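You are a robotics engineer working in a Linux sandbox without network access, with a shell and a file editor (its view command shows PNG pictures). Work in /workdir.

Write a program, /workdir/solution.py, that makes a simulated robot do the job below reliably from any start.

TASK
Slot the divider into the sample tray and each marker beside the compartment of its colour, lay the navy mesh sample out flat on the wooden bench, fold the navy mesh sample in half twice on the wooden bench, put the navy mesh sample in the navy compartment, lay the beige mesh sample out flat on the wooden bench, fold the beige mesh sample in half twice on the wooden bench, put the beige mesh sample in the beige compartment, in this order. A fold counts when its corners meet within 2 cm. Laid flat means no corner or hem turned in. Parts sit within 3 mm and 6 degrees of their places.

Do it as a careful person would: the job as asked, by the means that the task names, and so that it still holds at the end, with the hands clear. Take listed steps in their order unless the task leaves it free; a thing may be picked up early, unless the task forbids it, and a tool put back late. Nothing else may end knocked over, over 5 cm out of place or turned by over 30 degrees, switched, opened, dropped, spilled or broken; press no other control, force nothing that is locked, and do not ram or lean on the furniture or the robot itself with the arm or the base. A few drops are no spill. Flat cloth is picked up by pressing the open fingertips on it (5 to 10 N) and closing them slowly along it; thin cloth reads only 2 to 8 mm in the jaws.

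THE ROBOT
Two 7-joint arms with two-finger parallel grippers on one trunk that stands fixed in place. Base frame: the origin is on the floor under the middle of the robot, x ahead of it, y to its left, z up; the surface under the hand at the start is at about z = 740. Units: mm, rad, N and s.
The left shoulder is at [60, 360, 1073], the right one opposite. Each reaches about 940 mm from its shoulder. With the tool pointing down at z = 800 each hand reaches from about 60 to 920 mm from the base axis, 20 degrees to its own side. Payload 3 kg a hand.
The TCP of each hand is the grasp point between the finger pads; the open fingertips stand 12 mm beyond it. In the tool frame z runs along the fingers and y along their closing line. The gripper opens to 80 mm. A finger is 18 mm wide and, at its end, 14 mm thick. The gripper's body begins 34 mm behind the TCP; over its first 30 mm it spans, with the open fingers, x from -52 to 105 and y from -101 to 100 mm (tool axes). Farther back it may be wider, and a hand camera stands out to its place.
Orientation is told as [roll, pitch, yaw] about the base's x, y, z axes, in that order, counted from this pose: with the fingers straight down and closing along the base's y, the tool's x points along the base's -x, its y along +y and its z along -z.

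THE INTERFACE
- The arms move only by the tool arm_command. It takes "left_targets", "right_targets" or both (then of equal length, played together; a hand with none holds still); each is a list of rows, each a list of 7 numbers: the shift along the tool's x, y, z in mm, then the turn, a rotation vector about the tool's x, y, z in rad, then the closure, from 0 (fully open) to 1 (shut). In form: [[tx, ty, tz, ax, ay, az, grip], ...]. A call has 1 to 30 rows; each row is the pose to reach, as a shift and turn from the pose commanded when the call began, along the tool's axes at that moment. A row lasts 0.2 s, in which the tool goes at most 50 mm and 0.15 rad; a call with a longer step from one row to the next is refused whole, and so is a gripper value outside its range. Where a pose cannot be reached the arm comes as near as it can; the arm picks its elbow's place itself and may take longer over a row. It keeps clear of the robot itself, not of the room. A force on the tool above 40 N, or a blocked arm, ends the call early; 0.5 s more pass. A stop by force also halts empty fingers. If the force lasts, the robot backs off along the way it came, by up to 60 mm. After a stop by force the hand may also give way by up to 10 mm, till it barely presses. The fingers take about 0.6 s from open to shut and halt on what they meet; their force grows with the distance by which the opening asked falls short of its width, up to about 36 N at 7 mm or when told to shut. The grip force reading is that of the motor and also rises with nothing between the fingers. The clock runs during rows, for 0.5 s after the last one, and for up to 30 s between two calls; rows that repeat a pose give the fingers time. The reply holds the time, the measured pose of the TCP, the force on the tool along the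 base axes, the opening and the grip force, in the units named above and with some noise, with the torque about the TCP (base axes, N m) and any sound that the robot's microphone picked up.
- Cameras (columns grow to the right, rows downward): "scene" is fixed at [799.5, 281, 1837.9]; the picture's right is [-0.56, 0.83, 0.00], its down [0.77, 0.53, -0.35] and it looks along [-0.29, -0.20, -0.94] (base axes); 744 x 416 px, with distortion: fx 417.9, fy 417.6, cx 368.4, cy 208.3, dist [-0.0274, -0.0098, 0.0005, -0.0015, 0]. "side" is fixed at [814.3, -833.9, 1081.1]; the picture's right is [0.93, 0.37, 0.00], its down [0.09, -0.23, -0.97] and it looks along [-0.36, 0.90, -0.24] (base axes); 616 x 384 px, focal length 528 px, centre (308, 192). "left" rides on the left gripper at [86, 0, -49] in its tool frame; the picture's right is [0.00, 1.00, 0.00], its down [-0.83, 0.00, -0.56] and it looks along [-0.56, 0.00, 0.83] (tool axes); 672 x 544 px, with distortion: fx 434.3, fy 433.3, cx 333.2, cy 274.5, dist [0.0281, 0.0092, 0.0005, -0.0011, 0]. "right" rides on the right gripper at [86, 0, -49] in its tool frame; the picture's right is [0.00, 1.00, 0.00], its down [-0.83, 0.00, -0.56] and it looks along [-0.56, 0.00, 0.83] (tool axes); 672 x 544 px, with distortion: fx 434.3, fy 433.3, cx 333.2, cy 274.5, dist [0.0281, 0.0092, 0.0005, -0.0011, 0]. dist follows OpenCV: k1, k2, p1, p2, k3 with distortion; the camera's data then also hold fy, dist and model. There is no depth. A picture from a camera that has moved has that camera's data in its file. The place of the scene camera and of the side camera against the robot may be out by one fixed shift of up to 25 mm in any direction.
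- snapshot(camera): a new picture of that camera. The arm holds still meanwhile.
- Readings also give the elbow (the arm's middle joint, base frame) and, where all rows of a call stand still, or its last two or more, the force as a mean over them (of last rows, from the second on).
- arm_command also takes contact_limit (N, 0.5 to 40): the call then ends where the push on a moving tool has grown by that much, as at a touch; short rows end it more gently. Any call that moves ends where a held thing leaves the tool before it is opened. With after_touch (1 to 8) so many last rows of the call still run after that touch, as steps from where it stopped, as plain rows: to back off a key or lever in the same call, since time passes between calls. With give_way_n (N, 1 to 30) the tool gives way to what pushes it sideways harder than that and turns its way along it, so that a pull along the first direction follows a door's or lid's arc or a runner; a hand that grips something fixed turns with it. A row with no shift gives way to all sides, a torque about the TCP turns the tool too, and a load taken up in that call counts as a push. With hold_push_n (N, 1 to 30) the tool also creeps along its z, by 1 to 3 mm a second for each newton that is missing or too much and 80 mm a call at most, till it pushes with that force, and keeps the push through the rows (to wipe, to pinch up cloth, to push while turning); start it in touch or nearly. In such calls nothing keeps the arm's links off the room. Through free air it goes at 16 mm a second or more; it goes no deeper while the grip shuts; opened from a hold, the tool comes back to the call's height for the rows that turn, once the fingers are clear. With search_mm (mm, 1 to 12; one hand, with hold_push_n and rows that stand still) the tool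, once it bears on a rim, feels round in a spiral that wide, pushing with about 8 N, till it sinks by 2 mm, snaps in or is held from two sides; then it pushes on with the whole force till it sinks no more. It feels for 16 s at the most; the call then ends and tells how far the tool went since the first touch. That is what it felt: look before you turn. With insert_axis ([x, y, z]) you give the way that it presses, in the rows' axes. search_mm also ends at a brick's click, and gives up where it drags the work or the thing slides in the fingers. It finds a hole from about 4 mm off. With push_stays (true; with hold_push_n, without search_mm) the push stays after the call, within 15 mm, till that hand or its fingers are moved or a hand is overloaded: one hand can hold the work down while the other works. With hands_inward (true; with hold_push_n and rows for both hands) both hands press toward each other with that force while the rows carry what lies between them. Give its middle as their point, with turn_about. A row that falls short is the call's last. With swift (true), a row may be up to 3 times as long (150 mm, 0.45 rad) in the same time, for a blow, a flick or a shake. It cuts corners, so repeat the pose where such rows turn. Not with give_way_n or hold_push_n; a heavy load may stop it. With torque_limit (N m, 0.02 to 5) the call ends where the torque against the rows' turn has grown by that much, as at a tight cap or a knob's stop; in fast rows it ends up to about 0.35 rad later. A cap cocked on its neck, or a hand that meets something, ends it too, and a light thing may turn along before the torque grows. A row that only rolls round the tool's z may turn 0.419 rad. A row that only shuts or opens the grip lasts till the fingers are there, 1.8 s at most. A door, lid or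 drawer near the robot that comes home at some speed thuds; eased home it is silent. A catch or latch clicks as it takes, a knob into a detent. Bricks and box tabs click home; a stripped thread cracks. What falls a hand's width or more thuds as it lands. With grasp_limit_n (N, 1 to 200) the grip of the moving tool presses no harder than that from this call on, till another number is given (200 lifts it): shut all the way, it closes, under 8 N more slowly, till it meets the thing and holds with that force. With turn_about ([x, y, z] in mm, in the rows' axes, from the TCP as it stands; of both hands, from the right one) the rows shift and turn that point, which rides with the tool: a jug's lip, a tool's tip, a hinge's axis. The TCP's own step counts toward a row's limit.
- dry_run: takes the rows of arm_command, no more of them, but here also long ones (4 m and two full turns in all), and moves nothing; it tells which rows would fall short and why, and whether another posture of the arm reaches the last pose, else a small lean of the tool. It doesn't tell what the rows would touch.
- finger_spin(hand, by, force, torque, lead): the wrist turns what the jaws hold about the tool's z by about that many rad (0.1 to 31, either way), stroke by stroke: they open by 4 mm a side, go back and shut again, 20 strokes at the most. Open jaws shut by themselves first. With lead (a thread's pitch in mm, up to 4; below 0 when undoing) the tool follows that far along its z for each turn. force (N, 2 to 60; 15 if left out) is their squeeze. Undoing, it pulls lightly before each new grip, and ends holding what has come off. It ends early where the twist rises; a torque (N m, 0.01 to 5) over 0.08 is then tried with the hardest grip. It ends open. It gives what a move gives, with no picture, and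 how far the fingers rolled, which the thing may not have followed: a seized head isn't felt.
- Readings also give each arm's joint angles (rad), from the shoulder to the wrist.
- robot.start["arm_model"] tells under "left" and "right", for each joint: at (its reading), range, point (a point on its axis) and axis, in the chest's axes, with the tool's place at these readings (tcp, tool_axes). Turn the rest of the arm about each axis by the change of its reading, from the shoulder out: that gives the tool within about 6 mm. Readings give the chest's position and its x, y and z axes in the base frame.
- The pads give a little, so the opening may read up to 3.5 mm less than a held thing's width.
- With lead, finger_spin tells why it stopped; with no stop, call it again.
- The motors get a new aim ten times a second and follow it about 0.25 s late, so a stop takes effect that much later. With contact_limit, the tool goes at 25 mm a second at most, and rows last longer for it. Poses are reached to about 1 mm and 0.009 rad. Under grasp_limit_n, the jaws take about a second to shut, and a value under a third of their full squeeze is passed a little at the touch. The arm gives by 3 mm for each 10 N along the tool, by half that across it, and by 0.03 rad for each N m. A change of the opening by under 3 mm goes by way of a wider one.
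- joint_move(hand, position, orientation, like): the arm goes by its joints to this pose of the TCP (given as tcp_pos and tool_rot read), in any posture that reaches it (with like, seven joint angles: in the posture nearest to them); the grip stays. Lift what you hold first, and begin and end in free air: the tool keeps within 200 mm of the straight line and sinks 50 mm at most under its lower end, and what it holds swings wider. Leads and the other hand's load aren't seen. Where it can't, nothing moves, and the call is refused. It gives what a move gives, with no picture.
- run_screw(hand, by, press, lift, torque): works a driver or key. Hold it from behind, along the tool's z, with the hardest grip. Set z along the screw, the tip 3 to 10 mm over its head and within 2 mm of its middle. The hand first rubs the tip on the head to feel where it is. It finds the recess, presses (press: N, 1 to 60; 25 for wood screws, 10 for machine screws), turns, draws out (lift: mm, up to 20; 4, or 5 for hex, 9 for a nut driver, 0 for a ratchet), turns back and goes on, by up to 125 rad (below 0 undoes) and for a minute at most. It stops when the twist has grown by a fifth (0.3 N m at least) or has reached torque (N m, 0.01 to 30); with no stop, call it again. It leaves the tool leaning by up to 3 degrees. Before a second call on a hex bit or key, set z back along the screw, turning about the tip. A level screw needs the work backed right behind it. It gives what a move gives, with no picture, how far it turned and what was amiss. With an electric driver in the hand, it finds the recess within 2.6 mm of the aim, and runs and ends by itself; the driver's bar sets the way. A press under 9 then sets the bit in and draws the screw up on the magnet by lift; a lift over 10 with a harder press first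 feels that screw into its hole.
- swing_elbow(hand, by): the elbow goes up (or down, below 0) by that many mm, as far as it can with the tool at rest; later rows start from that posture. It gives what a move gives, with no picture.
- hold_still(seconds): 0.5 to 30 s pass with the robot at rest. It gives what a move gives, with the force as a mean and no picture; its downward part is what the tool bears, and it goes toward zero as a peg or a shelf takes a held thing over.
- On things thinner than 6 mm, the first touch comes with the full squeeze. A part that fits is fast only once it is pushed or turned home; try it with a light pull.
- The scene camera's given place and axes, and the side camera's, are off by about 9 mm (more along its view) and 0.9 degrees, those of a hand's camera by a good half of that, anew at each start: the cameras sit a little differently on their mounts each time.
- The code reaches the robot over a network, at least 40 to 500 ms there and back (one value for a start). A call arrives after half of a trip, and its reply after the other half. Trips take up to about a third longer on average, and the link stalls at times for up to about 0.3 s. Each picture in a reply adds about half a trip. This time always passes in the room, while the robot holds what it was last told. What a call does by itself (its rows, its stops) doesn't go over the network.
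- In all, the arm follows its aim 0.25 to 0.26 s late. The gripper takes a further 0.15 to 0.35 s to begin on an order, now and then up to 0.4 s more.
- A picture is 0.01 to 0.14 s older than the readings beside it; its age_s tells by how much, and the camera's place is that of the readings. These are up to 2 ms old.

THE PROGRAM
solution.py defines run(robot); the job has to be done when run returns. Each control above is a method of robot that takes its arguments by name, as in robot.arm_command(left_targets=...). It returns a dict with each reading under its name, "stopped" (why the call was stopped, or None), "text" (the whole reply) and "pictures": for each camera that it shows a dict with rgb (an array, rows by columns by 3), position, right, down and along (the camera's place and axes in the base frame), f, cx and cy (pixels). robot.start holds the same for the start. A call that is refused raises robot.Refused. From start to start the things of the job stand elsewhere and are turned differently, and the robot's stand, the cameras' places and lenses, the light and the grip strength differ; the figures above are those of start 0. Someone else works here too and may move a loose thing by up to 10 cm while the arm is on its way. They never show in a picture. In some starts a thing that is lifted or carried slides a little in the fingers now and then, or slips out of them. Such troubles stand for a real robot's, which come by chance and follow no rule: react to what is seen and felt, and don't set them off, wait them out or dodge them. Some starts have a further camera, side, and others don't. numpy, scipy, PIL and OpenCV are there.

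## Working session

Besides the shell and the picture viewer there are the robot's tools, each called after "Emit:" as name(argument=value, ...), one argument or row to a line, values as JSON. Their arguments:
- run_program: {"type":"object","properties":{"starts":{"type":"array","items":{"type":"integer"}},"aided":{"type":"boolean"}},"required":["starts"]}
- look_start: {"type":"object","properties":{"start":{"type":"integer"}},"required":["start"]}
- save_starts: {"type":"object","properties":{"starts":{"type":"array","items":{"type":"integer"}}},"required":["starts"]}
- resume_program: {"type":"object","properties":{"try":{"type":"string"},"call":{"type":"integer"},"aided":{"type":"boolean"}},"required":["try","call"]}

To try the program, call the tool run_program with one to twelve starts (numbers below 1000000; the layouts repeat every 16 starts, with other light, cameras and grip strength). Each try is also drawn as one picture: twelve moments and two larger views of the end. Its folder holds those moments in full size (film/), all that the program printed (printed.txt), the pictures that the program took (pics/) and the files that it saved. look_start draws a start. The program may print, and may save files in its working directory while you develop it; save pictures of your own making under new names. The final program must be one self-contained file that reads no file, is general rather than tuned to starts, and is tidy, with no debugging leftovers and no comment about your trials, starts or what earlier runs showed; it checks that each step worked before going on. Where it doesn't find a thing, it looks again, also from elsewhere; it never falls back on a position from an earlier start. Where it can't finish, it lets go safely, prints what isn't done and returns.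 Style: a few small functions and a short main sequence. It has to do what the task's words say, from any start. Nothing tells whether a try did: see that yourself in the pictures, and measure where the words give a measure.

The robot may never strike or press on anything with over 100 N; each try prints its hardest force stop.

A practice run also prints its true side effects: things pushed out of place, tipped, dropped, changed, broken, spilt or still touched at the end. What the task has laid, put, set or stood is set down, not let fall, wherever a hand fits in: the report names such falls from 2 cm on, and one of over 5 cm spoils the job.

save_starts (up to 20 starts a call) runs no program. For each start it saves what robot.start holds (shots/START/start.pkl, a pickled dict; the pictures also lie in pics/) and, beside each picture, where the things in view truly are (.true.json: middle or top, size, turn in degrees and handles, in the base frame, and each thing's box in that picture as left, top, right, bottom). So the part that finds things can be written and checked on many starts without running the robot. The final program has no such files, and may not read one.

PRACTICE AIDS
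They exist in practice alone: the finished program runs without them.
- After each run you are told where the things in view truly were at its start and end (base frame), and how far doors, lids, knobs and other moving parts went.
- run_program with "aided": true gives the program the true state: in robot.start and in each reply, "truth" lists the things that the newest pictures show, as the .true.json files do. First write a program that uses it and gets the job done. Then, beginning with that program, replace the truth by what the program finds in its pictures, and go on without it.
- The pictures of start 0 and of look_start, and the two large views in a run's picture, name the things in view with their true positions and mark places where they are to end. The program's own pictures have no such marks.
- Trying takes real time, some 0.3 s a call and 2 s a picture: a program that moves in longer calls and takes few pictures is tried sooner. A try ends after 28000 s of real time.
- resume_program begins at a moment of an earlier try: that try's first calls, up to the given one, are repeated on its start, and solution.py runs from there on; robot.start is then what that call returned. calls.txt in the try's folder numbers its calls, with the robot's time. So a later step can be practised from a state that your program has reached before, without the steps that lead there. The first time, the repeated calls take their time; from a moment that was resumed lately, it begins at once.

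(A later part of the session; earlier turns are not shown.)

```bash
cd /workdir; cat lib/30_rigid.py lib/35_tray.py lib/36_parts.py lib/40_grasp.py
```

```text
# ---------------------------------------------------------------- finding rigid things

class Shape:
    """Points along a thing's edges: each with its edge's direction and the normals of its two faces."""

    def __init__(self, edges, spacing, least=0.4):
        rows = []
        for a, b, first, second in edges:
            length = np.linalg.norm(b - a)
            count = max(2, round(length / spacing))
            rows += [(a + (b - a) * (i + 0.5) / count, (b - a) / length, first, second) for i in range(count)]
        self.points, self.along, *self.faces = np.moveaxis(np.array(rows, np.float32), 1, 0)
        self.least = least * len(rows)

    def project(self, view, centres, axes):
        """For many poses: the points' pixels, their edges' normals in the picture, and which of them show."""
        place, matrix = view.camera()
        turn = np.moveaxis(matrix @ axes, 1, 0).astype(np.float32)
        u, v, w = turn @ self.points.T + (matrix @ (centres - place).T).astype(np.float32)[..., None]
        du, dv, dw = turn @ self.along.T
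        w = np.maximum(w, 1)
        u, v = u / w, v / w
        nx, ny = dv - v * dw, u * dw - du
        length = np.sqrt(nx * nx + ny * ny) + 1e-6
        sight = np.einsum("ni,nij->nj", place - centres, axes).astype(np.float32)
        facing = np.maximum(*(sight @ face.T - (self.points * face).sum(1) for face in self.faces))
        pixels = np.stack([u, v], -1)
        return pixels, nx / length, ny / length, (facing > 0.05 * w) & view.shows(pixels)

    def score(self, views, centres, axes, scale=0):
        """How well the edges lie on edges of the pictures at each pose, from about 0 to 1."""
        centres, axes, total, count = centres.reshape(-1, 3), axes.reshape(-1, 3, 3), 0, 0
        for view in views:
            pixels, nx, ny, seen = self.project(view, centres, axes)
            grain = sample(view.grain[scale], pixels)
            total = total + (seen * (grain[..., 0] * (nx * nx - ny * ny) + grain[..., 1] * 2 * nx * ny)).sum(1)
            count = count + seen.sum(1)
        return np.squeeze(total / np.maximum(count, self.least))

    def hunt(self, views, centres, axes, spread, rounds=7):
        """The best pose near the given ones, by random steps that shrink; spread is three shifts and three turns."""
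        random = np.random.default_rng(0)
        for k in range(rounds):
            scores = self.score(views, centres, axes, int(k < rounds / 2))
            best = np.argsort(-scores)[:24]
            if k == rounds - 1:
                return centres[best[0]], axes[best[0]]
            parents = np.tile(best, 20)
            steps = random.normal(size=(len(parents), 6)) * spread * 0.62 ** k
            steps[:len(best)] = 0
            centres, axes = centres[parents] + steps[:, :3], Rotation.from_rotvec(steps[:, 3:]).as_matrix() @ axes[parents]

    def match(self, view, centre, axes, reach, signed):
        """The picture's edge nearest to each visible point: indices, pixels, normals and weights."""
        pixels, nx, ny, seen = (value[0] for value in self.project(view, centre[None], axes[None]))
        pixels, normals, steps = pixels[seen], np.c_[nx, ny][seen], np.arange(-reach - 1, reach + 1.1, 0.5)
        line = pixels[:, None] + steps[:, None] * normals[:, None]
        profile = sum(sample(view.rgb, line + k * normals[:, None, ::-1] * [1, -1]) for k in (-2, -1, 0, 1, 2)) / 5
        slope = ndimage.gaussian_filter1d(profile, 1.4, axis=1, order=1)
        slope = np.maximum(slope[..., :2].sum(-1), 0) if signed else np.linalg.norm(slope, axis=-1)
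        rank = slope * np.exp(-(steps / reach) ** 2)
        rank[:, 1:-1] *= (slope[:, 1:-1] >= slope[:, 2:]) & (slope[:, 1:-1] >= slope[:, :-2])
        best = rank[:, 1:-1].argmax(1) + 1
        before, peak, after = (slope[np.arange(len(best)), best + k] for k in (-1, 0, 1))
        offset = steps[best] + 0.25 * np.clip((after - before) / (2 * peak - before - after + 1e-6), -2, 2)
        weight = peak / (peak + 0.04 * view.rgb.mean()) * (rank[:, 1:-1].max(1, initial=0) > 0)
        return np.flatnonzero(seen), pixels + offset[:, None] * normals, normals, weight

    def fit(self, views, centre, axes, free, lenses=(), signed=False, seeds=None):
        """Refines the free ones of a pose's three shifts and three turns, and the given lenses with it."""
        def apply(x):
            change = np.zeros(6)
            change[list(free)] = x[:len(free)]
            for i, lens in enumerate(lenses):
                lens[:] = x[len(free) + 1 + 6 * i:][:6] * [.01, .01, .01, 1, 1, 1]
            return centre + change[:3], spin(change[3:] * 0.01) @ axes

        def misfit(x):
            c, a = apply(x)
            gaps = [weight * (((view.pixels(self.points[i] @ a.T + c) - found) * normals).sum(1) + x[len(free)] * signed)
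                    for view, (i, found, normals, weight) in zip(views, matches)]
            return np.r_[np.concatenate(gaps), 0.02 * x[:len(free)], 0.3 * x[len(free):]]

        x = np.r_[np.zeros(len(free) + 1), np.ravel([lens / [.01, .01, .01, 1, 1, 1] for lens in lenses])]
        for reach in (4, 3, 2, 2):
            matches = [self.match(view, *pose, reach, signed) for view, pose in zip(views, seeds or [apply(x)] * len(views))]
            x = least_squares(misfit, x, loss="cauchy", f_scale=5 if seeds else reach / 8, max_nfev=15).x
            seeds = None
        self.res = misfit(x); self.x = x; self.matches = matches
        return apply(x)


def frame_edges(x, y, z, length, width, bright_inside):
    """A level rectangle's edges, run so that their normals in a picture point to the bright side."""
    ring = [vec(x + i * length / 2, y + j * width / 2, z) for i, j in ((-1, -1), (1, -1), (1, 1), (-1, 1))]
    ring = ring if bright_inside else ring[::-1]
    return [(ring[i - 1], ring[i], UP, UP) for i in range(4)]


def box_edges(size):
    half, unit = np.diag(size) / 2, np.eye(3)
    return [(a * half[i - 1] + b * half[i - 2] - half[i], a * half[i - 1] + b * half[i - 2] + half[i],
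             a * unit[i - 1], b * unit[i - 2]) for i in range(3) for a in (-1, 1) for b in (-1, 1)]


# ---------------------------------------------------------------- the tray

SLOT = {"navy": vec(-100, -120, 16), "beige": vec(100, -120, 16), "divider": vec(0, 31, 6)}
COMPARTMENT = {"navy": vec(-100, 31, 6), "beige": vec(100, 31, 6)}
TRAY_HEIGHT = 30.0
TRAY_RIM = (frame_edges(0, 0, TRAY_HEIGHT, 410, 310, True) + frame_edges(0, 31, TRAY_HEIGHT, 394, 232, False))
TRAY = Shape(TRAY_RIM + [edge for colour in COMPARTMENT for edge in
                         frame_edges(*COMPARTMENT[colour], 40, 120, colour == "beige")
                         + frame_edges(*SLOT[colour][:2], TRAY_HEIGHT, 14.6, 50.6, False)], 6, least=0.08)


def tray_in(view):
    """The tray's pose from one picture, going by its navy label, or None."""
    count, labels, stats, _ = cv2.connectedComponentsWithStats((view.blue > 0.6).astype(np.uint8))
    found = []
    for label in np.flatnonzero(stats[1:, 4] > 200) + 1:
        spots = view.on_plane(np.argwhere(labels == label)[:, ::-1], BENCH + 6)[:, :2]
        middle, size, degrees = cv2.minAreaRect(spots.astype(np.float32))
        if 90 < max(size) < 150 and 25 < min(size) < 60:
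            axes = yawed(np.radians(degrees) + (size[0] > size[1]) * np.pi / 2 + vec(0, np.pi))
            pose = TRAY.hunt([view], at(middle, BENCH + 6) - axes @ COMPARTMENT["navy"], axes, [6, 6, 5, .01, .01, .03])
            found.append((TRAY.score([view], *pose), pose))
    score, pose = max(found, key=lambda item: item[0], default=(0, None))
    log('tray_in', score)
    return pose if score > 0.2 else None


def tray_near(view, centre, axes, reach):
    """The tray's pose from one picture, if it is within reach of a given pose, or None."""
    centres, turns = combine(grid(centre, reach, min(8, reach / 2)), yawed(np.arange(-reach, reach + 1, 8) / 200) @ axes)
    best = np.argsort(-Shape(TRAY_RIM, 20).score([view], centres, turns, 1))[:300]
    pose = TRAY.hunt([view], centres[best], turns[best], [3, 3, 0, 0, 0, 0.015])
    log('tray_near', TRAY.score([view], *pose), pose[0] - centre)
    return TRAY.fit([view], *pose, [0, 1, 5], signed=True) if TRAY.score([view], *pose) > 0.5 else None
# ---------------------------------------------------------------- the divider and the markers

NAME = {"divider": "divider", "navy": "navy marker", "beige": "beige marker"}
SIZE = {"divider": vec(231, 8, 36), "navy": vec(50, 14, 42), "beige": vec(50, 14, 42)}
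STANCES = (np.eye(3), spin([np.pi / 2, 0, 0]), spin([0, np.pi / 2, 0]))


class Box(Shape):
    """A box's shape; it scores low on edges that run on beyond its corners."""

    def __init__(self, size, spacing):
        edges = box_edges(size)
        super().__init__(edges, spacing)
        self.beyond = Shape([(end + way * 5, end + way * 17, *faces) for a, b, *faces in edges
                             for end, way in ((a, (a - b) / np.linalg.norm(a - b)), (b, (b - a) / np.linalg.norm(a - b)))
                             if np.linalg.norm(a - b) > 20], 12)

    def score(self, views, centre, axes, scale=0):
        return super().score(views, centre, axes, scale) - 0.6 * np.maximum(self.beyond.score(views, centre, axes, scale), 0)


BOX = {name: Box(size, size[0] / 12) for name, size in SIZE.items()}


def face_colour(views, name, centre, axes):
    """Blueness and brightness, against the bench, of the faces that a box at this pose would show."""
    blues, lights = [], []
    skin = lattice(*[np.linspace(-1, 1, 6)] * 3)
    skin = skin[(abs(skin) == 1).sum(1) == 1]
    points, normals = centre + (skin * SIZE[name] / 2) @ axes.T, np.fix(skin) @ axes.T
    for view in views:
        pixels, sight = view.pixels(points), view.place - points
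        pixels = pixels[view.shows(pixels) & ((sight * normals).sum(1) > 0.3 * np.linalg.norm(sight, axis=1))]
        blues += list(sample(view.blue, pixels))
        lights += list(sample(view.light, pixels))
    return (np.median(blues), np.median(lights)) if blues else (np.nan, np.nan)


def has_colour(views, name, centre, axes):
    blue, light = face_colour(views, name, centre, axes)
    return {"navy": blue > 0.45, "beige": blue < 0.35 and light > -0.5, "divider": blue < 0.45 and light < -0.3}[name]


def lettering(views, centre, axes):
    """How much rougher a marker's faces are near its top, where the name stands, than lower down."""
    x, z = np.meshgrid(np.arange(-18, 19, 3), [15.5, 13, 10.5, 0, -5, -10, -15])
    total, weights = 0, 0.3
    for view in views:
        sight = (view.place - centre) @ axes
        pixels = view.pixels(centre + np.stack([x, 0 * x + 7 * np.sign(sight[1]), z], -1) @ axes.T)
        rough = abs(np.diff(sample(view.light, pixels))).mean(1)
        weight = view.shows(pixels).all() * (sight[1] / np.linalg.norm(sight)) ** 2 * 4
        total, weights = total + weight * (rough[:3].mean() - 2 * rough[3:].mean()), weights + weight
    return np.clip(2 * total / weights, -0.25, 0.25)


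def rate(views, name, centre, axes):
    """How surely the part is at a pose, and the pose with the part's top as its z."""
    flips = [axes, axes * [1, -1, -1]]
    marks = [0.01 * flip[2, 2] + (name != "divider") * lettering(views, centre, flip) for flip in flips]
    score = (BOX[name].score(views, centre, axes) + max(marks)) * has_colour(views, name, centre, axes)
    return score, (centre, flips[np.argmax(marks)])


def search_part(views, name, spot, reach, level=5):
    """The pose of a part that rests within reach of a spot, about that high above the bench, or None."""
    size, marker = SIZE[name], name != "divider"
    spots, busy = grid(at(spot, BENCH + level + 15), reach, 6), 0
    for view in views:
        pixels = view.pixels(spots)
        cue = blur(np.linalg.norm(view.grain[0], axis=2), 9) if marker else -blur(view.light, 3) / 4
        busy = busy + view.shows(pixels) * (sample(cue, pixels) > 0.1)
    spots = spots[busy >= 2]
    if len(spots) < 2:
        return None
    rough, turns, found = Box(size, size[0] / 4), yawed(np.arange(0, np.pi, 12 / size[0])), []
    tilts = [spin([x, y * 40 / size[0], 0]) for x, y in ((0, 0), (0.3, 0), (-0.3, 0), (0, 0.35), (0, -0.35))]
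    for stance, tries in zip(STANCES, (8, 3, 3) if marker else (2, 2)):
        centres, axes = combine(spots + UP * (abs(stance[2]) @ size / 2 - 15), turns @ stance)
        scores = np.concatenate([np.ravel(rough.score(views, centres[i:i + 2000], axes[i:i + 2000], 1))
                                 for i in range(0, len(centres), 2000)])
        for _ in range(tries):
            best, yaw = centres[scores.argmax()], bearing(axes[scores.argmax()] @ stance[0])
            scores[np.linalg.norm(centres - best, axis=1) < 0.4 * size[0]] = -9
            near = yawed(yaw + np.arange(-6, 7) * 12 / size[0])
            guesses = combine(grid(best, 12, 4), np.concatenate([near @ tilt @ stance for tilt in tilts]))
            found.append(rate(views, name, *BOX[name].hunt(views, *guesses, [4, 4, 5, *[8 / size[0]] * 3], 8)))
    log(name, sorted([round(float(f[0]), 2) for f in found])[::-1][:4])
    score, pose = max(found, key=lambda item: item[0])
    return BOX[name].fit(views, *pose, range(6)) if score > 0.62 else None
# ---------------------------------------------------------------- planning grasps

def hand_points(gap):
    """Points on the outside of a hand, in its tool frame."""
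    x, side, outer, z = lattice([-9, 0, 9], [-1, 1], [0, 0.5, 1], np.arange(TIP, -35, -7.5)).T
    fingers = np.c_[x, side * (gap / 2 + outer * (14 + 0.6 * (TIP - z))), z]
    return np.r_[fingers, lattice(np.linspace(-52, 105, 12), np.linspace(-100, 100, 14), [-34])]


def clearance(points, boxes):
    """The least distance from the points to boxes given as (centre, axes, size)."""
    return min(np.linalg.norm(np.maximum(abs((points - centre) @ axes) - size / 2, 0), axis=1).min()
               for centre, axes, size in boxes)


def fixed_boxes(tray):
    """The tray's walls and floor, and the bench under it."""
    centre, axes = tray
    blocks = [(0, -120, 15, 410, 70, 30), (0, 151, 15, 410, 8, 30), (-201, 0, 15, 8, 310, 30), (201, 0, 15, 8, 310, 30),
              (0, 0, 3, 410, 310, 6), (0, 0, -100, 4000, 4000, 200)]
    return [(centre + axes @ block[:3], axes, vec(*block[3:])) for block in blocks]


def seat(tray, name):
    """The pose of a part that sits in its slot."""
    centre, axes = tray
    return centre + axes @ (SLOT[name] + UP * SIZE[name][2] / 2), axes @ yawed(np.pi / 2)


def levelled(axes):
    """The nearest axes of which one is plumb."""
    plumb = axes[:, np.argmax(abs(axes[2]))]
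    return spin(np.cross(plumb * np.sign(plumb[2]), UP) / np.sinc(np.arccos(min(1, abs(plumb[2]))) / np.pi)) @ axes


class Grasp(NamedTuple):
    point: np.ndarray       # the TCP in the part's frame
    frame: np.ndarray       # the tool's axes in the part's frame, once the pads hold it
    skew: float             # how far the pads slant against the part before they close
    width: float

    def gap(self):
        return self.width + 16 + 40 * abs(self.skew)

    def hand(self, pose, closed=True):
        """The hand's pose for a pose of the part."""
        slant = spin(self.frame[:, 0] * self.skew * (not closed))
        return pose[0] + pose[1] @ self.point, pose[1] @ slant @ self.frame


def grasps(name, axes):
    """Ways to hold a part as it rests, the plainest first."""
    size, unit, options = SIZE[name], np.eye(3), []
    top = np.argmax(abs(axes[2]))
    up = unit[top] * np.sign(axes[2, top])
    deepest = size[1] - TIP - 2 if top == 1 else 9
    leans, skews = np.radians([0, -11, 11, -22, 22, -33, 33, -45, 45, -57, 57]), np.radians([0, -5, 5, -10, 10, -15, 15, -20, 20])
    for across in (k for k in range(3) if k != top and size[k] < 60):
        shifts = (0, -13, 13) if name != "divider" else (45, 60, 75, 90) if across == 1 else (65, 85)
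        for sign, shift, lean, skew, rise in lattice([-1, 1], shifts, leans, skews, (0, 4)):
            frame = np.c_[np.cross(unit[across] * sign, -up), unit[across] * sign, -up]
            point = up * (size[top] / 2 - deepest + rise) + frame[:, 0] * shift
            cost = abs(lean) + 2.5 * abs(skew) + abs(shift) / 100 + rise / 10
            options.append((cost, Grasp(point, frame @ spin([0, lean, 0]), skew, size[across])))
    return [grasp for _, grasp in sorted(options, key=lambda option: option[0])]


def plan_transfer(arms, options, pose, goals, boxes):
    """One of the grasps, and one of the goals to which the right hand can take the part with it, or None."""
    def room(pos, axes, points):
        far = np.linalg.norm(pos - 207 * axes[:, 2] - arms.shoulder("right")) > 800
        return 0 if far else clearance(pos + points @ axes.T, boxes)

    def reaches(pos, axes):
        return arms.reaches("right", pos, axes) and arms.reaches("right", pos + UP * 60, axes)

    for margin in (6, 1):
        for grasp in options:
            points, (pos, axes) = hand_points(grasp.gap()), grasp.hand(pose, closed=False)
            if room(pos, axes, points) > 1 and room(pos + UP * 6, axes, points) > margin:
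                free = [goal for goal in goals if room(*grasp.hand(goal), points) > 1]
                goal = free and reaches(pos, axes) and next((goal for goal in free if reaches(*grasp.hand(goal))), None)
                if goal:
                    return grasp, goal
    return None
```

```bash
cd /workdir; cat lib/50_cell.py; cat exp/i2.py; cat sv.py kv.py sm.sh mk.sh
```

```text
# ---------------------------------------------------------------- fitting out the tray

class Cell:
    """The robot at the bench, with what it has seen of the tray and the parts."""

    def __init__(self, robot):
        self.arms = Arms(robot)
        self.tray = None
        self.parts = {}
        self.last_seen = {}

    def survey_tray(self):
        """Finds the tray and, from several sides of it, how the right camera sits on its mount."""
        arms = self.arms
        arms.park("left")
        for x, y in ((600, -330), (600, 50), (560, -700), (600, -330)):
            view = arms.look("right", vec(x, y, BENCH), 620, 0.42)
            pose = view and tray_in(view)
            if not pose:
                continue
            views = [view] + [arms.look("right", pose[0], *how) for how in ((480, 0.2, 0), (380, 0.3, 1.57), (420, 0.4, -0.9))]
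            views = [view for view in views if view]
            seeds = [TRAY.fit([view], *TRAY.hunt([view], pose[0][None], pose[1][None], [10, 10, 6, .02, .02, .03]),
                              range(6), signed=True) for view in views]
            self.tray = TRAY.fit(views, at(pose[0], BENCH), yawed(bearing(pose[1][:, 0])), [0, 1, 5],
                                 [arms.lens["right"]], True, seeds)
            log('tray', self.tray[0], np.degrees(bearing(self.tray[1][:, 0])), [round(float(TRAY.score([view], *self.tray)), 2) for view in views])
            if len(views) > 2 and min(TRAY.score([view], *self.tray) for view in views) > 0.5:
                return
            arms.lens["right"][:] = 0
        raise Trouble("the tray was not found")

    def check_tray(self):
        """Looks where the tray stands now, and returns the picture."""
        for how in ((450, 0.2, 0.0), (560, 0.3, 1.2), (600, 0.4, -0.6)):
            view = self.arms.look("right", self.tray[0], *how)
            pose = view and (tray_near(view, *self.tray, 8) or tray_near(view, *self.tray, 120))
            if pose:
                self.tray = pose
                return view
        raise Trouble("the tray was lost from sight")

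    def find_parts(self, name, others):
        """Looks for a part, first where it was last, then all over the bench; notes the others seen with it."""
        first = self.last_seen.get(name, self.tray[0] + [130, 350, 0])
        spots = sorted(lattice((450, 750), (-650, -350, -50, 250), [BENCH]), key=lambda spot: span(spot, first))
        for k, spot in enumerate([at(first, BENCH)] * 2 + spots):
            ways = ((450, 0.45, 0.3), (380, 0.5, 1.2), (420, 0.55, -0.4)) if k != 1 else ((300, 0.3, 0), (330, 0.4, 1.7), (330, 0.6, 0.7))
            views = [view for view in (self.arms.look("right", spot, *how) for how in ways) if view]
            for each in [name, *others]:
                pose = search_part(views, each, spot, 240) or (each == name and search_part(views, each, spot, 240, 27))
                if pose:
                    self.parts[each], self.last_seen[each] = pose, pose[0]
                    log('found', each, pose[0], pose[1][2], *truth(each, pose))
                    if each == name:
                        found = views
            if name in self.parts:
                return found
        raise Trouble(f"the {NAME[name]} was not found")

    def obstacles(self, name):
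        return fixed_boxes(self.tray) + [(*pose, SIZE[other]) for other, pose in self.parts.items() if other != name]

    def free_spot(self, room):
        """A bare place on the bench beside the tray."""
        wanted = at(self.tray[0] + [-130, 330, 0], BENCH)
        spots, view = grid(wanted, 120, 10), self.arms.look("right", wanted, 520, 0.1)
        if view is None:
            raise Trouble("no place to put a part down is in view")
        spot = spots[np.argmax(np.minimum(view.room_at(spots), room) - 0.1 * np.linalg.norm(spots - wanted, axis=1))]
        log('free', spot - wanted, view.room_at(spots).max())
        return spot

    def holds(self, hand, grasp):
        return abs(self.arms.width(hand) - grasp.width + 1) < 3

    def let_go(self, hand, gap):
        arms = self.arms
        arms.move(hand, gap=gap, rows=2)
        arms.glide({hand: [(arms.pos(hand) - arms.axes(hand)[:, 2] * 25,), (arms.pos(hand) - arms.axes(hand)[:, 2] * 25 + UP * 50,)]},
                   step=15)

    def pick(self, name, grasp, views):
        """Takes a part up with the right hand, if a last look shows it still in its place."""
        arms, pose = self.arms, self.parts.pop(name)
        pos, axes = grasp.hand(pose, closed=False)
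        arms.move("right", gap=80)
        if not arms.travel("right", pos - axes[:, 2] * 65, axes) and not arms.travel("right", pos + UP * 60, axes):
            return False
        view = arms.photo("right")
        nearby = BOX[name].hunt([view], pose[0][None], pose[1][None], [1, 1, 1, .01, .01, .01], 5)
        log('last look', BOX[name].score([view], *nearby), nearby[0] - pose[0])
        if BOX[name].score([view], *nearby) < 0.35 or np.linalg.norm(nearby[0] - pose[0]) > 7:
            return False
        pos, axes = grasp.hand(BOX[name].fit(views + [view], *pose, range(6)), closed=False)
        arms.move("right", pos - axes[:, 2] * 32, axes, grasp.gap(), rows=4, step=12)
        arms.touch("right", pos, axes)
        if np.linalg.norm(pos - arms.pos("right")) < 8:
            arms.move("right", gap=0)
        if not self.holds("right", grasp):
            self.let_go("right", grasp.gap())
            return False
        pos, lean = arms.pos("right"), np.zeros(3)
        if grasp.width == SIZE["divider"][1]:
            # Leaning toward the broad side of its rest keeps the divider from jamming there and lifting it.
            sides = [at(pose[0] + pose[1][:, 1] * 40 * side, BENCH + 9) for side in (1, -1)]
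            blues = sum(sample(seen.blue, seen.pixels(np.array(sides))) for seen in views)
            lean = pose[1][:, 1] * np.sign(blues[0] - blues[1]) * 0.11
        before = arms.weight("right"); log('lean', lean)
        axes, pos = spin(np.cross(UP, lean)) @ axes, pos + lean * 27
        if arms.glide({"right": [(pos + UP * 10, axes), (pos + UP * 25,)]}, step=4, contact_limit=6):
            arms.move("right", pos + UP * 60, step=15)
            log('weight', before, arms.weight("right"))
            return self.holds("right", grasp)
        arms.touch("right", pos)
        self.let_go("right", grasp.gap())
        return False

    def bring(self, hand, name, grasp, goal, height):
        """Carries the held part to that height over a goal; tells whether it is there and still held."""
        arms = self.arms
        pos, axes = grasp.hand(goal)
        above = at(pos, max(pos[2] + 60, arms.pos(hand)[2]))
        done = arms.carry(hand, above, axes) and arms.move(hand, pos + UP * height, axes, step=15)
        self.last_seen[name] = arms.pos(hand) - arms.axes(hand) @ grasp.frame.T @ grasp.point
        return done and self.holds(hand, grasp)

    def put_down(self, hand, name, grasp, goal):
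        if self.bring(hand, name, grasp, goal, 20):
            self.arms.touch(hand, grasp.hand(goal)[0] - UP * 12, limit=2.5)
        self.let_go(hand, grasp.gap() + 8)

    def insert(self, name, grasp, goal):
        """Feels the held part into its slot; if it will not go, the part is stood on the bench."""
        arms = self.arms
        for offset in ((0, 0), (3, 1), (-3, -1)):
            if not self.bring("right", name, grasp, goal, 75):
                return False
            pose = tray_near(arms.photo("right"), *self.tray, 8)
            self.tray = pose or self.tray
            if not pose:
                self.check_tray()
            centre, axes = seat(self.tray, name)
            goal = centre + axes[:, :2] @ offset, axes @ yawed(np.pi * (axes[:, 0] @ goal[1][:, 0] < 0))
            if not self.bring("right", name, grasp, goal, 40):
                return False
            pos, axes = grasp.hand(goal)
            arms.settle("right", pos + UP * (TRAY_HEIGHT - SLOT[name][2] + 6), axes)
            arms.touch("right", pos, limit=2.5)
            for search in ({}, {"search_mm": 4}, {"search_mm": 4}):
                if arms.pos("right")[2] > pos[2] + 4 and self.holds("right", grasp):
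                    arms.move("right", rows=10, hold_push_n=8, insert_axis=(-axes[2]).tolist(), **search)
                    log('left to go', name, search, arms.pos('right') - pos)
            if arms.pos("right")[2] < pos[2] + 7 or arms.touch("right", pos + UP * 40, limit=12):
                self.let_go("right", grasp.width + 12)
                return True
        spot = self.free_spot(130)
        self.put_down("right", name, grasp, (spot + UP * SIZE[name][2] / 2, goal[1]))
        return False

    def press_home(self, name):
        """Presses on top of the slotted part with shut fingers; tells whether it is down on the tray's floor."""
        arms, (centre, axes) = self.arms, seat(self.tray, name)
        heights = []
        for shift in (85, -85) if name == "divider" else (0,):
            pos = centre + axes[:, 0] * shift + UP * (SIZE[name][2] / 2 + TIP)
            turn = tool(wrap(bearing(axes[:, 1]), np.pi))
            arms.move("right", gap=2)
            if not arms.carry("right", pos + UP * 45, turn):
                return False
            arms.move("right", pos + UP * 26, step=10)
            arms.touch("right", pos - UP * 5, limit=10)
            height = arms.pos("right")[2] - pos[2]
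            log('pressed', name, height, arms.pos('right')[2], self.tray[0][2])
            arms.move("right", pos + UP * 45, step=15)
            heights.append(height)
        return max(np.abs(heights)) < 2

    def hand_over(self, grasp, goal, spot):
        """The left hand takes the divider, which the right holds by its edges, and stands it on the bench."""
        arms = self.arms
        if not self.bring("right", "divider", grasp, goal, 0):
            return
        approach, outward = vec(0, -1, -1) / np.sqrt(2) @ goal[1], -np.sign(grasp.point[0]) * np.eye(3)[0]
        second = Grasp(outward * 70 - approach * 9, np.c_[outward, np.cross(approach, outward), approach], 0, SIZE["divider"][1])
        pos, axes = second.hand(goal)
        arms.move("left", gap=45)
        if arms.travel("left", pos - axes[:, 2] * 90, axes):
            arms.move("left", pos - axes[:, 2] * 35, axes, step=15)
            arms.touch("left", pos, axes)
            arms.move("left", gap=0, rows=8)
        if self.holds("left", second):
            self.let_go("right", 60)
            arms.park("right")
            turn = spin([np.pi / 4, 0, 0]) @ goal[1]
            self.put_down("left", "divider", second, (spot + UP * SIZE["divider"][2] / 2, turn))
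        else:
            self.let_go("left", 45)
            arms.park("left")
            self.put_down("right", "divider", grasp, (spot + UP * SIZE["divider"][1] / 2, spin([-np.pi / 4, 0, 0]) @ goal[1]))
        arms.park("left")

    def rearrange(self, name, views):
        """Moves a part to a bare place, and stands it up if that can be done."""
        pose, size = self.parts[name], SIZE[name]
        spot, flat = self.free_spot(size[0] / 2 + 60), levelled(pose[1])
        turns = yawed(np.radians([0, 45, -45, 90, -90, 135, -135, 180]))
        choices = [[(spot + UP * (abs(turn[2]) @ size / 2), turn) for turn in turns @ spin([tilt, 0, 0])] for tilt in (0, 0.16, -0.16)]
        choices.append([(spot + UP * (abs(flat[2]) @ size / 2), turn) for turn in turns @ flat])
        passing = name == "divider" and abs(flat[2, 1]) > 0.5
        if passing:
            lying = yawed(-bearing(flat[:, 0])) @ flat
            choices = [[(vec(520, 0, BENCH + 150), spin([np.pi / 4, 0, 0]) @ turn @ lying) for turn in yawed(vec(0, np.pi))]]
        for goals in choices:
            plan = plan_transfer(self.arms, grasps(name, pose[1]), pose, goals, self.obstacles(name))
            if plan:
                log('rearrange', name, plan[0].point, plan[0].frame[:, 2], plan[0].skew, plan[1][1][2])
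                if self.pick(name, plan[0], views):
                    return self.hand_over(*plan, spot) if passing else self.put_down("right", name, *plan)
                return None
        raise Trouble(f"the {NAME[name]} is out of the hand's reach")

    def slot(self, name, waiting):
        """Puts a part into its slot; waiting names the parts that still stand about."""
        for _ in range(9):
            self.parts.pop(name, None)
            views = self.find_parts(name, waiting)
            pose, (centre, axes) = self.parts[name], seat(self.tray, name)
            plan, upright = None, abs(pose[1][2, 2]) > 0.8
            if upright and span(pose[0], centre) < 6 and pose[0][2] < centre[2] + 10:
                if self.press_home(name):
                    break
                continue
            if upright:
                pose = self.parts[name] = pose[0], pose[1] * [1, np.sign(pose[1][2, 2]), np.sign(pose[1][2, 2])]
                thin = [grasp for grasp in grasps(name, pose[1]) if grasp.width == SIZE[name][1]]
                plan = plan_transfer(self.arms, thin, pose, [(centre, axes), (centre, axes @ yawed(np.pi))], self.obstacles(name))
            in_the_way = [other for other in waiting if other in self.parts and upright
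                          and clearance(self.parts[other][0][None], [(*pose, SIZE[name])]) < 90]
            if plan:
                log('plan', name, plan[0].point, plan[0].frame[:, 2], plan[0].skew)
                if self.pick(name, plan[0], views) and self.insert(name, *plan) and self.press_home(name):
                    break
            else:
                self.rearrange(min(in_the_way, key=lambda other: self.parts[other][0][1], default=name), views)
        else:
            raise Trouble(f"the {NAME[name]} would not go into its slot")
        self.parts[name] = seat(self.tray, name)
def run(robot):
    robot = Spy(robot); c = Cell(robot)
    try:
        c.survey_tray()
        c.slot('divider', ['navy','beige']); c.slot('navy', ['beige']); c.slot('beige', [])
        log('DONE', time.time()-robot.t0)
    except Trouble as e: log('TROUBLE', e)
import pickle, glob, sys, numpy as np, cv2
src = ''.join(open(f).read() for f in sorted(glob.glob('/workdir/lib/[0-8]*.py')))
exec(src); log = lambda *a: None
def load(path):
    d = pickle.load(open(path,'rb')); out = {}; lens = {'left': np.zeros(6), 'right': np.zeros(6)}
    for k, v in d.items():
        if k == 'truth' or v is None: out[k] = v; continue
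        K=v['inner']; w = View(dict(rgb=v['rgb'],position=v['place'],right=v['frame'][:,0],down=v['frame'][:,1],along=v['frame'][:,2],f=K[0,0],fy=K[1,1],cx=K[0,2],cy=K[1,2],dist=v['dist']),None)
        w.lens = lens['left' if k[:2] in ('lt','lp','na','be') or k=='ovL' else 'right']; out[k] = w
    out['lens'] = lens
    return out
SV = {int(p.split('start')[1].split('/')[0]): p for p in glob.glob('/workdir/runs/024_*/survey.pkl')}
def sheet(ims, cols, w=None, out='/workdir/v/a.png', labels=None):
    ims = [np.clip(i,0,255).astype(np.uint8) for i in ims]
    ims = [cv2.cvtColor(i, cv2.COLOR_GRAY2RGB) if i.ndim==2 else i for i in ims]
    if w: ims = [cv2.resize(i,(w,int(i.shape[0]*w/i.shape[1])),interpolation=cv2.INTER_AREA if w<i.shape[1] else cv2.INTER_CUBIC) for i in ims]
    H = max(i.shape[0] for i in ims); W = max(i.shape[1] for i in ims); rows = -(-len(ims)//cols)
    S = np.zeros((rows*H, cols*W, 3), np.uint8)
    for k,i in enumerate(ims):
        y,x = k//cols*H, k%cols*W; S[y:y+i.shape[0], x:x+i.shape[1]] = i
        if labels: cv2.putText(S,str(labels[k]),(x+3,y+14),0,0.5,(255,0,0),1)
    cv2.imwrite(out, S[...,::-1])
def loadc(s):
    d=load(SV[s]); tray,lens=pickle.load(open('/workdir/calib.pkl','rb'))[s]
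    for h in lens: d['lens'][h][:]=lens[h]
    d['tray']=tray
    return d
exec(open('/workdir/sv.py').read())
def kv(p):
    v=pickle.load(open(p,'rb')); K=v['inner']
    return View(dict(rgb=v['rgb'],position=v['place'],right=v['frame'][:,0],down=v['frame'][:,1],along=v['frame'][:,2],f=K[0,0],fy=K[1,1],cx=K[0,2],cy=K[1,2]),v['lens'])
#!/bin/bash
# sm.sh run [pattern]: short logs of a run
date; for d in /workdir/runs/$1_*; do echo "== $(basename $d)"; grep -v "^  #" $d/log.txt | grep -E "${2:-.}" | sed 's/\.0\b//g' | cut -c1-${3:-130}; done
#!/bin/bash
cd /workdir; cat lib/00_head.py lib/dev.py $(ls lib/[1-8]*.py) $1 > solution.py; python3 -c "import ast;ast.parse(open('solution.py').read())"
```

```bash
cd /workdir; ./sm.sh 028 "." 170; grep -n -A14 "last look" runs/028_start3/log.txt | head -40
```

```text
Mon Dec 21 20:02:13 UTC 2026
== 028_start0
tray_in 0.91
tray [602.62, -300.47, 740] 0.177 [0.92, 0.9, 0.87, 0.92]
divider [0.85, 0.72, 0.71, 0.53]
found divider [809.9, 49.65, 764.58] [0, 0.28, 0.96] err [-3.1, -0.35, -2.42] 0
navy [0.99, 0.8, 0.45, 0.43]
found navy [783.84, -104.48, 751.4] [0.13, 0.99, -0.08] err [-0.16, -0.48, -0.6] 94
beige [0.93, 0.41, 0.38, 0.25]
found beige [711.95, 118.66, 764.85] [0.2, -0.06, 0.98] err [-0.05, -0.34, -1.15] 13
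plan divider [-45, 0, 9] [0.37, 0, -0.93] 0.349
last look 0.613 [-0.69, 0.84, 0.79]
lean [-0.11, -0, 0.03]
weight -0.04 0.41
tray_near 0.86 [0.16, 0.88, 0]
left to go divider {} [0.37, 1.71, 6.9]
left to go divider {'search_mm': 4} [-0.73, 0.11, -3.5]
pressed divider 0.3 794.3 740
pressed divider 0.3 794.3 740
navy [1.06, 0.79, 0.36, 0.35]
found navy [780.97, -105.86, 747.09] [0.01, 1, -0.01] err [-0.03, -0.86, 0.09] 90
beige [0.79, 0.54, 0.52, 0.5]
found beige [711.62, 117.71, 761.1] [0, 0.02, 1] err [-1.38, -1.29, 0.1] 0
free [0, 0, 0] 184.694
rearrange navy [0, 7, 0] [0, -1, 0] 0 [-0, 1, 0]
last look 0.889 [0.8, 0.52, -1.58]
lean [0, 0, 0]
weight 0.02 0.24
navy [1.09, 0.83, 0.77, 0.36]
found navy [473.88, 30.28, 746.49] [0.01, 1, -0.02] err [-0.12, -0.72, -0.51] 90
beige [0.63, 0.49, 0.36, 0.35]
found beige [712.85, 118.8, 759.71] [-0, 0.01, 1] err [-0.15, -0.2, -1.29] 0
free [110, -30, 0] 116.619
rearrange navy [0, 11, 13] [0, -0.93, -0.37] 0 [0, 0.16, 0.99]
last look 0.955 [1.43, -0.49, 0.37]
lean [0, 0, 0]
weight -0.13 0.45
navy [1.04, 0.47, 0.45, 0.39]
found navy [582.61, 2.88, 761.13] [-0, -0, 1] err [-0.39, -1.12, 0.13] 0
beige [0.67, 0.4, 0.37, 0.36]
found beige [712.3, 118.35, 760.32] [-0, 0.01, 1] err [-0.7, -0.65, -0.68] 0
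plan navy [0, 0, 12] [0, 0, -1] 0
last look 0.729 [-0.18, -0.48, 0.15]
lean [0, 0, 0]
weight -0.16 0.32
tray_near 0.86 [-1.26, -1.47, 0]
left to go navy {} [-0.07, 0.76, 3.6]
pressed navy 0.2 810.2 740
beige [0.72, 0.46, 0.25, 0.24]
found beige [712.55, 118.08, 759.93] [-0.01, 0.02, 1] err [-0.45, -0.92, -1.07] 0
plan beige [0, 0, 12] [0.19, 0, -0.98] 0
last look 0.73 [1.15, 0.24, 2.49]
lean [0, 0, 0]
weight -0.35 0.66
tray_near 0.83 [-0.15, -0.82, 0]
left to go beige {} [0.93, -0.02, 13]
left to go beige {'search_mm': 4} [-0.07, -0.72, 0]
pressed beige 0.4 810.4 740
DONE 578.596
== 028_start12
tray_in 0.85
tray [652.87, -348.87, 740] -0.116 [0.85, 0.85, 0.85, 0.85]
divider [0.81, 0.64, 0.48, 0]
found divider [862.28, -21.74, 765.27] [0, 0.28, 0.96] err [-2.72, 1.26, -1.73] 0
navy [1.04, 1.03, 0.49, 0.47]
found navy [813.4, -88.64, 770.83] [-0.01, -0, 1] err [-0.6, 0.36, 0.83] 0
beige [0.54, 0.48, 0.45, 0.42]
free [0, 0, 0] 186.815
rearrange navy [13, 0, 12] [0, 0, -1] 0 [0, 0, 1]
last look 0.778 [-1.58, 0.94, -0.06]
lean [0, 0, 0]
weight 0.04 -0.05
divider [0.83, 0.72, 0.53, 0]
found divider [862.48, -21.77, 766.41] [-0, 0.11, 0.99] err [-2.52, 1.23, -0.59] 0
navy [0, 0, 0, 0]
beige [0.85, 0.54, 0.41, 0.37]
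found beige [768.61, 73.35, 765.62] [-0.18, -0.13, 0.97] err [-0.39, 1.35, 0.62] 13
plan divider [-45, 0, 9] [0.19, 0, -0.98] 0.349
last look 0.837 [-0.45, -0.08, 0.57]
lean [-0.11, 0.01, 0.01]
weight -0.37 0.47
tray_near 0.83 [0.2, -0.5, 0]
left to go divider {} [0.98, 0.1, -1.3]
pressed divider 0.1 794.1 740
pressed divider 0.3 794.3 740
navy [1.03, 0.44, 0, 0]
found navy [523.53, -17.92, 760.69] [0.01, 0, 1] err [-0.47, 1.08, -0.31] 0
beige [0.82, 0.51, 0.48, 0.46]
found beige [774.09, 71.59, 760.58] [-0, -0.01, 1] err [0.09, -0.41, -0.42] 0
plan navy [0, 0, 12] [0, 0, -1] 0
last look 0.729 [0.33, 0.61, 0.28]
lean [0, 0, 0]
weight -0.31 0.15
tray_near 0.82 [1.56, 0.72, 0]
left to go navy {} [-0.26, -0.83, 1.3]
pressed navy 0.3 810.3 740
beige [0.85, 0.39, 0.37, 0.35]
found beige [774.04, 72.58, 760.47] [-0, -0.02, 1] err [0.04, 0.58, -0.53] 0
plan beige [13, 0, 12] [0, 0, -1] -0.175
last look 0.823 [1.68, -0.48, -1.51]
lean [0, 0, 0]
weight -0.11 0.13
tray_near 0.85 [-0.15, 0.37, 0]
left to go beige {} [-0.15, -0.47, -0.2]
pressed beige 0.2 810.2 740
DONE 428.41
== 028_start3
tray_in 0.81
tray [554.07, -500.23, 740] 0.034 [0.82, 0.73, 0.79, 0.76]
divider [0.81, 0.71, 0.41, 0]
found divider [761.59, -150.39, 765.36] [-0, 0.27, 0.96] err [-1.41, -0.39, -1.64] 0
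navy [1.05, 1.02, 0.45, 0]
found navy [634.17, -270.51, 761.63] [-0, -0, 1] err [1.17, -0.51, 0.63] 0
beige [0.88, 0.88, 0.51, 0.41]
found beige [690.64, -14.01, 767.66] [-0.29, -0.01, 0.96] err [0.64, -0.01, 0.66] 18
plan divider [-45, 0, 9] [0, 0, -1] 0
last look 0.541 [-2.86, 0.81, -1.86]
lean [-0.11, -0, 0.03]
weight -1.26 1.83
tray_near 0.46 [0.67, 0.54, 0]
tray_near 0.2 [6.86, -12.64, 0]
tray_near 0.23 [19.26, 61.7, 0]
tray_near 0.14 [-5.64, -11.63, 0]
tray_near 0.22 [-68.18, 6.74, 0]
tray_near 0.6 [0.24, 0.15, 0]
left to go divider {} [0.8, 0.1, 26.7]
left to go divider {'search_mm': 4} [-1.4, -0.9, 20.4]
left to go divider {'search_mm': 4} [-3.4, -2.6, 21.1]
tray_near 0.61 [0.49, 5.83, 0]
left to go divider {} [0.58, -0.07, 19.3]
left to go divider {'search_mm': 4} [0.38, 0.13, 20.7]
left to go divider {'search_mm': 4} [-3.72, -0.57, 20.9]
tray_near 0.61 [2.67, 10.44, 0]
left to go divider {} [0.87, -0.6, 20]
left to go divider {'search_mm': 4} [-2.73, -0.8, 20.5]
left to go divider {'search_mm': 4} [-6.53, -2.4, 20.6]
free [-30, -90, 0] 75.71
divider [0.67, 0.59, 0.51, 0]
found divider [343.95, -439.59, 760.85] [-0.08, -0, 1] err [-51.05, -195.59, -15.15] 9
navy [0.32, 0.3, 0, 0]
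beige [0.48, 0.45, 0.41, 0.38]
plan divider [75, 0, 9] [0.19, 0, -0.98] -0.087
last look 0.253 [-3.55, 0.07, 0.21]
divider [0.78, 0.68, 0.51, 0]
found divider [397.2, -243.39, 776.62] [-0.16, 0.02, 0.99] err [2.2, 0.61, 0.62] 9
navy [0, 0, 0, 0]
beige [0.46, 0.41, 0.39, 0.38]
plan divider [45, 0, 9] [0, 0, -1] 0
last look 0.621 [-1.34, -1, 0.17]
lean [0.11, -0, -0]
weight -0.5 0.49
tray_near 0.84 [1.24, 3.52, 0]
left to go divider {} [1.16, 1.39, 11.1]
left to go divider {'search_mm': 4} [1.76, 1.19, 11.8]
left to go divider {'search_mm': 4} [1.86, 2.29, 11.6]
tray_near 0.84 [5.73, 10.21, 0]
left to go divider {} [0.44, -0.5, 10.8]
left to go divider {'search_mm': 4} [-0.56, -0.5, 11.1]
left to go divider {'search_mm': 4} [-1.56, -0.7, 11.2]
tray_near 0.72 [3.4, 10.36, 0]
left to go divider {} [0.08, 1.55, 10.7]
left to go divider {'search_mm': 4} [-0.02, 1.95, 10.9]
left to go divider {'search_mm': 4} [-0.22, 2.55, 10.6]
free [20, -90, 0] 74
divider [0.88, 0.61, 0, 0]
found divider [416.63, -142.12, 756.72] [-0, -0.04, 1] err [1.63, -0.12, -1.28] 0
navy [1.09, 1.08, 0.49, 0]
found navy [634.97, -270.32, 760.95] [-0, 0, 1] err [1.97, -0.32, -0.05] 0
beige [0.63, 0.49, 0.43, 0.4]
found beige [659.13, 31.22, 745] [-0.01, 1, 0.04] err [3.13, 1.22, -2] 90
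plan divider [45, 0, 9] [0, 0, -1] 0
== 028_start6
tray_in 0.84
tray [552.53, -549.86, 740] 0.122 [0.84, 0.89, 0.86, 0.86]
divider [0.83, 0.66, 0, 0]
found divider [760.49, -199.56, 764.15] [0.01, 0.29, 0.96] err [-2.51, 0.44, -2.85] 0
navy [1.01, 1.01, 0.42, 0]
found navy [623.67, -290.6, 761.2] [-0, -0, 1] err [-0.33, -0.6, 0.2] 0
beige [1.04, 0.37, 0.36, 0.34]
found beige [717.62, -127.92, 770.37] [-0.01, -0.03, 1] err [-0.38, 0.08, 0.37] 0
plan divider [-45, 0, 9] [0, 0, -1] 0
last look 0.434 [1.21, -0.94, -1.74]
lean [-0.11, -0, 0.03]
weight -2.29 2.22
tray_near 0.46 [0.24, -6.93, 0]
tray_near 0.72 [0.07, -0.18, 0]
left to go divider {} [0.67, 0.58, 4.6]
left to go divider {'search_mm': 4} [-0.23, 6.68, 4.4]
left to go divider {'search_mm': 4} [-1.33, 10.98, 4.4]
pressed divider 5.6 799.6 740
pressed divider 9.3 803.3 740
divider [0.74, 0.72, 0.67, 0.53]
found divider [733.94, -515.78, 767.95] [0.01, -0.96, 0.29] err [181.94, -6.78, -5.05] 0
navy [0.91, 0.6, 0.27, 0]
found navy [623.61, -289.13, 761.7] [0.01, -0, 1] err [-0.39, 0.87, 0.7] 0
beige [1.01, 0.64, 0.4, 0.39]
found beige [414.96, -470.41, 752.64] [0.01, -1, 0.02] err [-1.04, -0.41, -0.36] 90
free [20, 20, 0] 174.929
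rearrange divider [65, -10, 0] [0, 1, 0] -0.087 [-0, -0.71, 0.71]
last look 0.275 [-2.66, 0.87, 2.1]
divider [0.82, 0.76, 0.65, 0.58]
found divider [550.34, -509.33, 772.01] [-0, 0.03, 1] err [-1.66, -0.33, -0.99] 0
navy [1.11, 0.57, 0, 0]
found navy [623.02, -289.34, 760.79] [0.01, 0.02, 1] err [-0.98, 0.66, -0.21] 0
beige [0.69, 0.5, 0.41, 0.4]
found beige [514.26, -402.89, 771.83] [-0.34, 0.55, 0.76] err [98.26, 67.11, 18.83] 90
plan divider [45, 0, 9] [0, 0, -1] 0
last look 0.643 [0.68, -0.41, -0.75]
lean [0.11, -0, -0]
weight -0.1 0.23
tray_near 0.37 [-2.53, 10, 0]
tray_near 0.72 [-1.83, 10.37, 0]
left to go divider {} [0.38, -0.05, 8.3]
left to go divider {'search_mm': 4} [-4.92, 7.55, 7.6]
left to go divider {'search_mm': 4} [-5.72, 9.25, 6.8]
pressed divider 5.4 799.4 740
pressed divider 9.1 803.1 740
divider [0.77, 0.74, 0.72, 0.55]
found divider [543.72, -500.64, 772.67] [-0.01, -0.04, 1] err [-0.28, -0.64, -0.33] 0
navy [0.91, 0.62, 0.37, 0.37]
found navy [623.8, -289.14, 761.67] [0.01, -0, 1] err [-0.2, 0.86, 0.67] 0
beige [0.99, 0.51, 0.42, 0.37]
found beige [410.49, -461, 752.33] [0.01, -1, 0.02] err [-0.51, 0, -0.67] 90
plan divider [45, 0, 9] [0, 0, -1] 0
last look 0.625 [0.35, -1, -2.29]
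lean [-0.11, 0.01, -0]
weight -0.11 0.42
tray_near 0.37 [-8.65, -3.15, 0]
tray_near 0.71 [-7.97, 8.79, 0]
left to go divider {} [0.77, -0.33, 8.1]
left to go divider {'search_mm': 4} [0.77, -0.13, 7.2]
left to go divider {'search_mm': 4} [0.77, 0.67, 6.2]
pressed divider 4.3 798.3 740
pressed divider 9.1 803.1 740
divider [0.77, 0.73, 0.73, 0.51]
found divider [542.01, -500.14, 772.14] [-0, -0.04, 1] err [0.01, -0.14, -0.86] 0
navy [0.93, 0.63, 0.36, 0.28]
found navy [623.7, -289.35, 761.81] [0.01, -0.01, 1] err [-0.3, 0.65, 0.81] 0
beige [0.97, 0.51, 0.45, 0.41]
found beige [412.99, -455.65, 752.66] [0.01, -1, 0.01] err [-1.01, -0.65, -0.34] 90
pressed divider 4.6 798.6 740
pressed divider 9.2 803.2 740
divider [0.77, 0.73, 0.73, 0.54]
found divider [541.42, -500.02, 773.17] [-0.01, -0.04, 1] err [-0.58, -0.02, 0.17] 0
navy [0.94, 0.73, 0.63, 0.38]
found navy [623.7, -289.2, 761.59] [0.01, -0.01, 1] err [-0.3, 0.8, 0.59] 0
beige [0.96, 0.68, 0.49, 0.46]
found beige [412.91, -455.51, 752.2] [0.01, -1, 0.01] err [-1.09, -0.51, -0.8] 90
pressed divider 4.3 798.3 740
pressed divider 9.1 803.1 740
divider [0.77, 0.74, 0.73, 0.55]
found divider [541.92, -500.27, 772.02] [-0, -0.05, 1] err [-0.08, -0.27, -0.98] 0
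navy [0.91, 0.63, 0.38, 0.37]
found navy [623.23, -289.95, 762.33] [0.01, -0.01, 1] err [-0.77, 0.05, 1.33] 0
beige [0.96, 0.62, 0.41, 0.36]
found beige [412.96, -455.76, 752.54] [0.01, -1, 0.01] err [-1.04, -0.76, -0.46] 90
pressed divider 4.5 798.5 740
pressed divider 9.2 803.2 740
36:last look 0.541 [-2.86, 0.81, -1.86]
37-  #27 arm_c 2s t=45  r [771.3, -196.4, 805.8] f[-0.2, -1.0, -0.4] w24.4
38-  #28 arm_c 2s t=47  r [763.6, -194.2, 774.1] f[1.0, -0.3, -0.1] w24.4
39-  #29 arm_c 2s t=48  r [763.6, -194.4, 773.9] f[-0.2, 0.0, 0.5] w7.5
40-  #30 hold_ 3s t=49 
41-lean [-0.11, -0.0, 0.03]
42-  #31 arm_c 5s t=51  r [759.9, -194.4, 799.6] f[1.0, 0.5, -3.2] w7.5
43-  #32 arm_c 3s t=53  r [761.8, -194.9, 834.1] f[0.0, -1.1, -2.0] w7.5
44-  #33 hold_ 3s t=54 
45-weight -1.26 1.83
46-  #34 arm_c 8s t=58  r [554.2, -513.8, 834.5] f[0.1, -0.1, -1.6] w7.5
47-  #35 arm_c 3s t=59  r [553.9, -514.4, 848.4] f[0.3, 0.6, -2.0] w7.5
48-  #36 snap right
49-tray_near 0.46 [0.67, 0.54, 0.0]
50-  #37 arm_c 3s t=60  r [554.3, -514.7, 918.8] f[0.9, -0.9, -2.4] w7.5
--
135:last look 0.253 [-3.55, 0.07, 0.21]
136-  #100 arm_c 2s t=252  r [354.6, -362.9, 919.1] f[-0.2, -0.6, 0.6] w79.8
137-  #101 joint 4s t=254  r [238.6, -472.5, 1095.0] f[-0.7, 0.0, -0.1] w79.8
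138-  #102 hold_ 1s t=256 
139-  #103 snap right
140-  #104 joint 4s t=258  r [309.7, -527.7, 1027.9] f[0.6, -0.9, -0.3] w79.8
141-  #105 hold_ 1s t=260 
142-  #106 snap right
143-divider [0.78, 0.68, 0.51, 0.0]
144-found divider [397.2, -243.39, 776.62] [-0.16, 0.02, 0.99] err [2.2, 0.61, 0.62] 9
145-navy [0.0, 0.0, 0.0, 0.0]
146-beige [0.46, 0.41, 0.39, 0.38]
147-plan divider [45.0, 0.0, 9.0] [0.0, 0.0, -1.0] 0.0
148-  #107 arm_c 7s t=266  r [309.7, -527.5, 1028.0] f[-0.8, -0.1, 0.2] w79.8
149-  #108 joint 8s t=272  r [398.3, -187.2, 920.5] f[-0.6, -0.6, 0.1] w79.8
--
152:last look 0.621 [-1.34, -1.0, 0.17]
153-  #111 arm_c 2s t=275  r [396.3, -193.2, 811.9] f[-0.7, -1.2, 0.3] w23.5
154-  #112 arm_c 2s t=277  r [398.3, -197.4, 779.0] f[-0.8, 0.3, 0.0] w23.5
155-  #113 arm_c 2s t=278  r [397.6, -197.2, 778.9] f[-0.7, 0.3, 0.9] w7.4
156-  #114 hold_ 3s t=280 
157-lean [0.11, -0.0, -0.0]
158-  #115 arm_c 5s t=282  r [400.6, -197.5, 804.1] f[0.3, -0.6, 0.2] w7.4
159-  #116 arm_c 3s t=283  r [399.5, -197.3, 840.2] f[-0.4, -0.1, -0.4] w7.4
```

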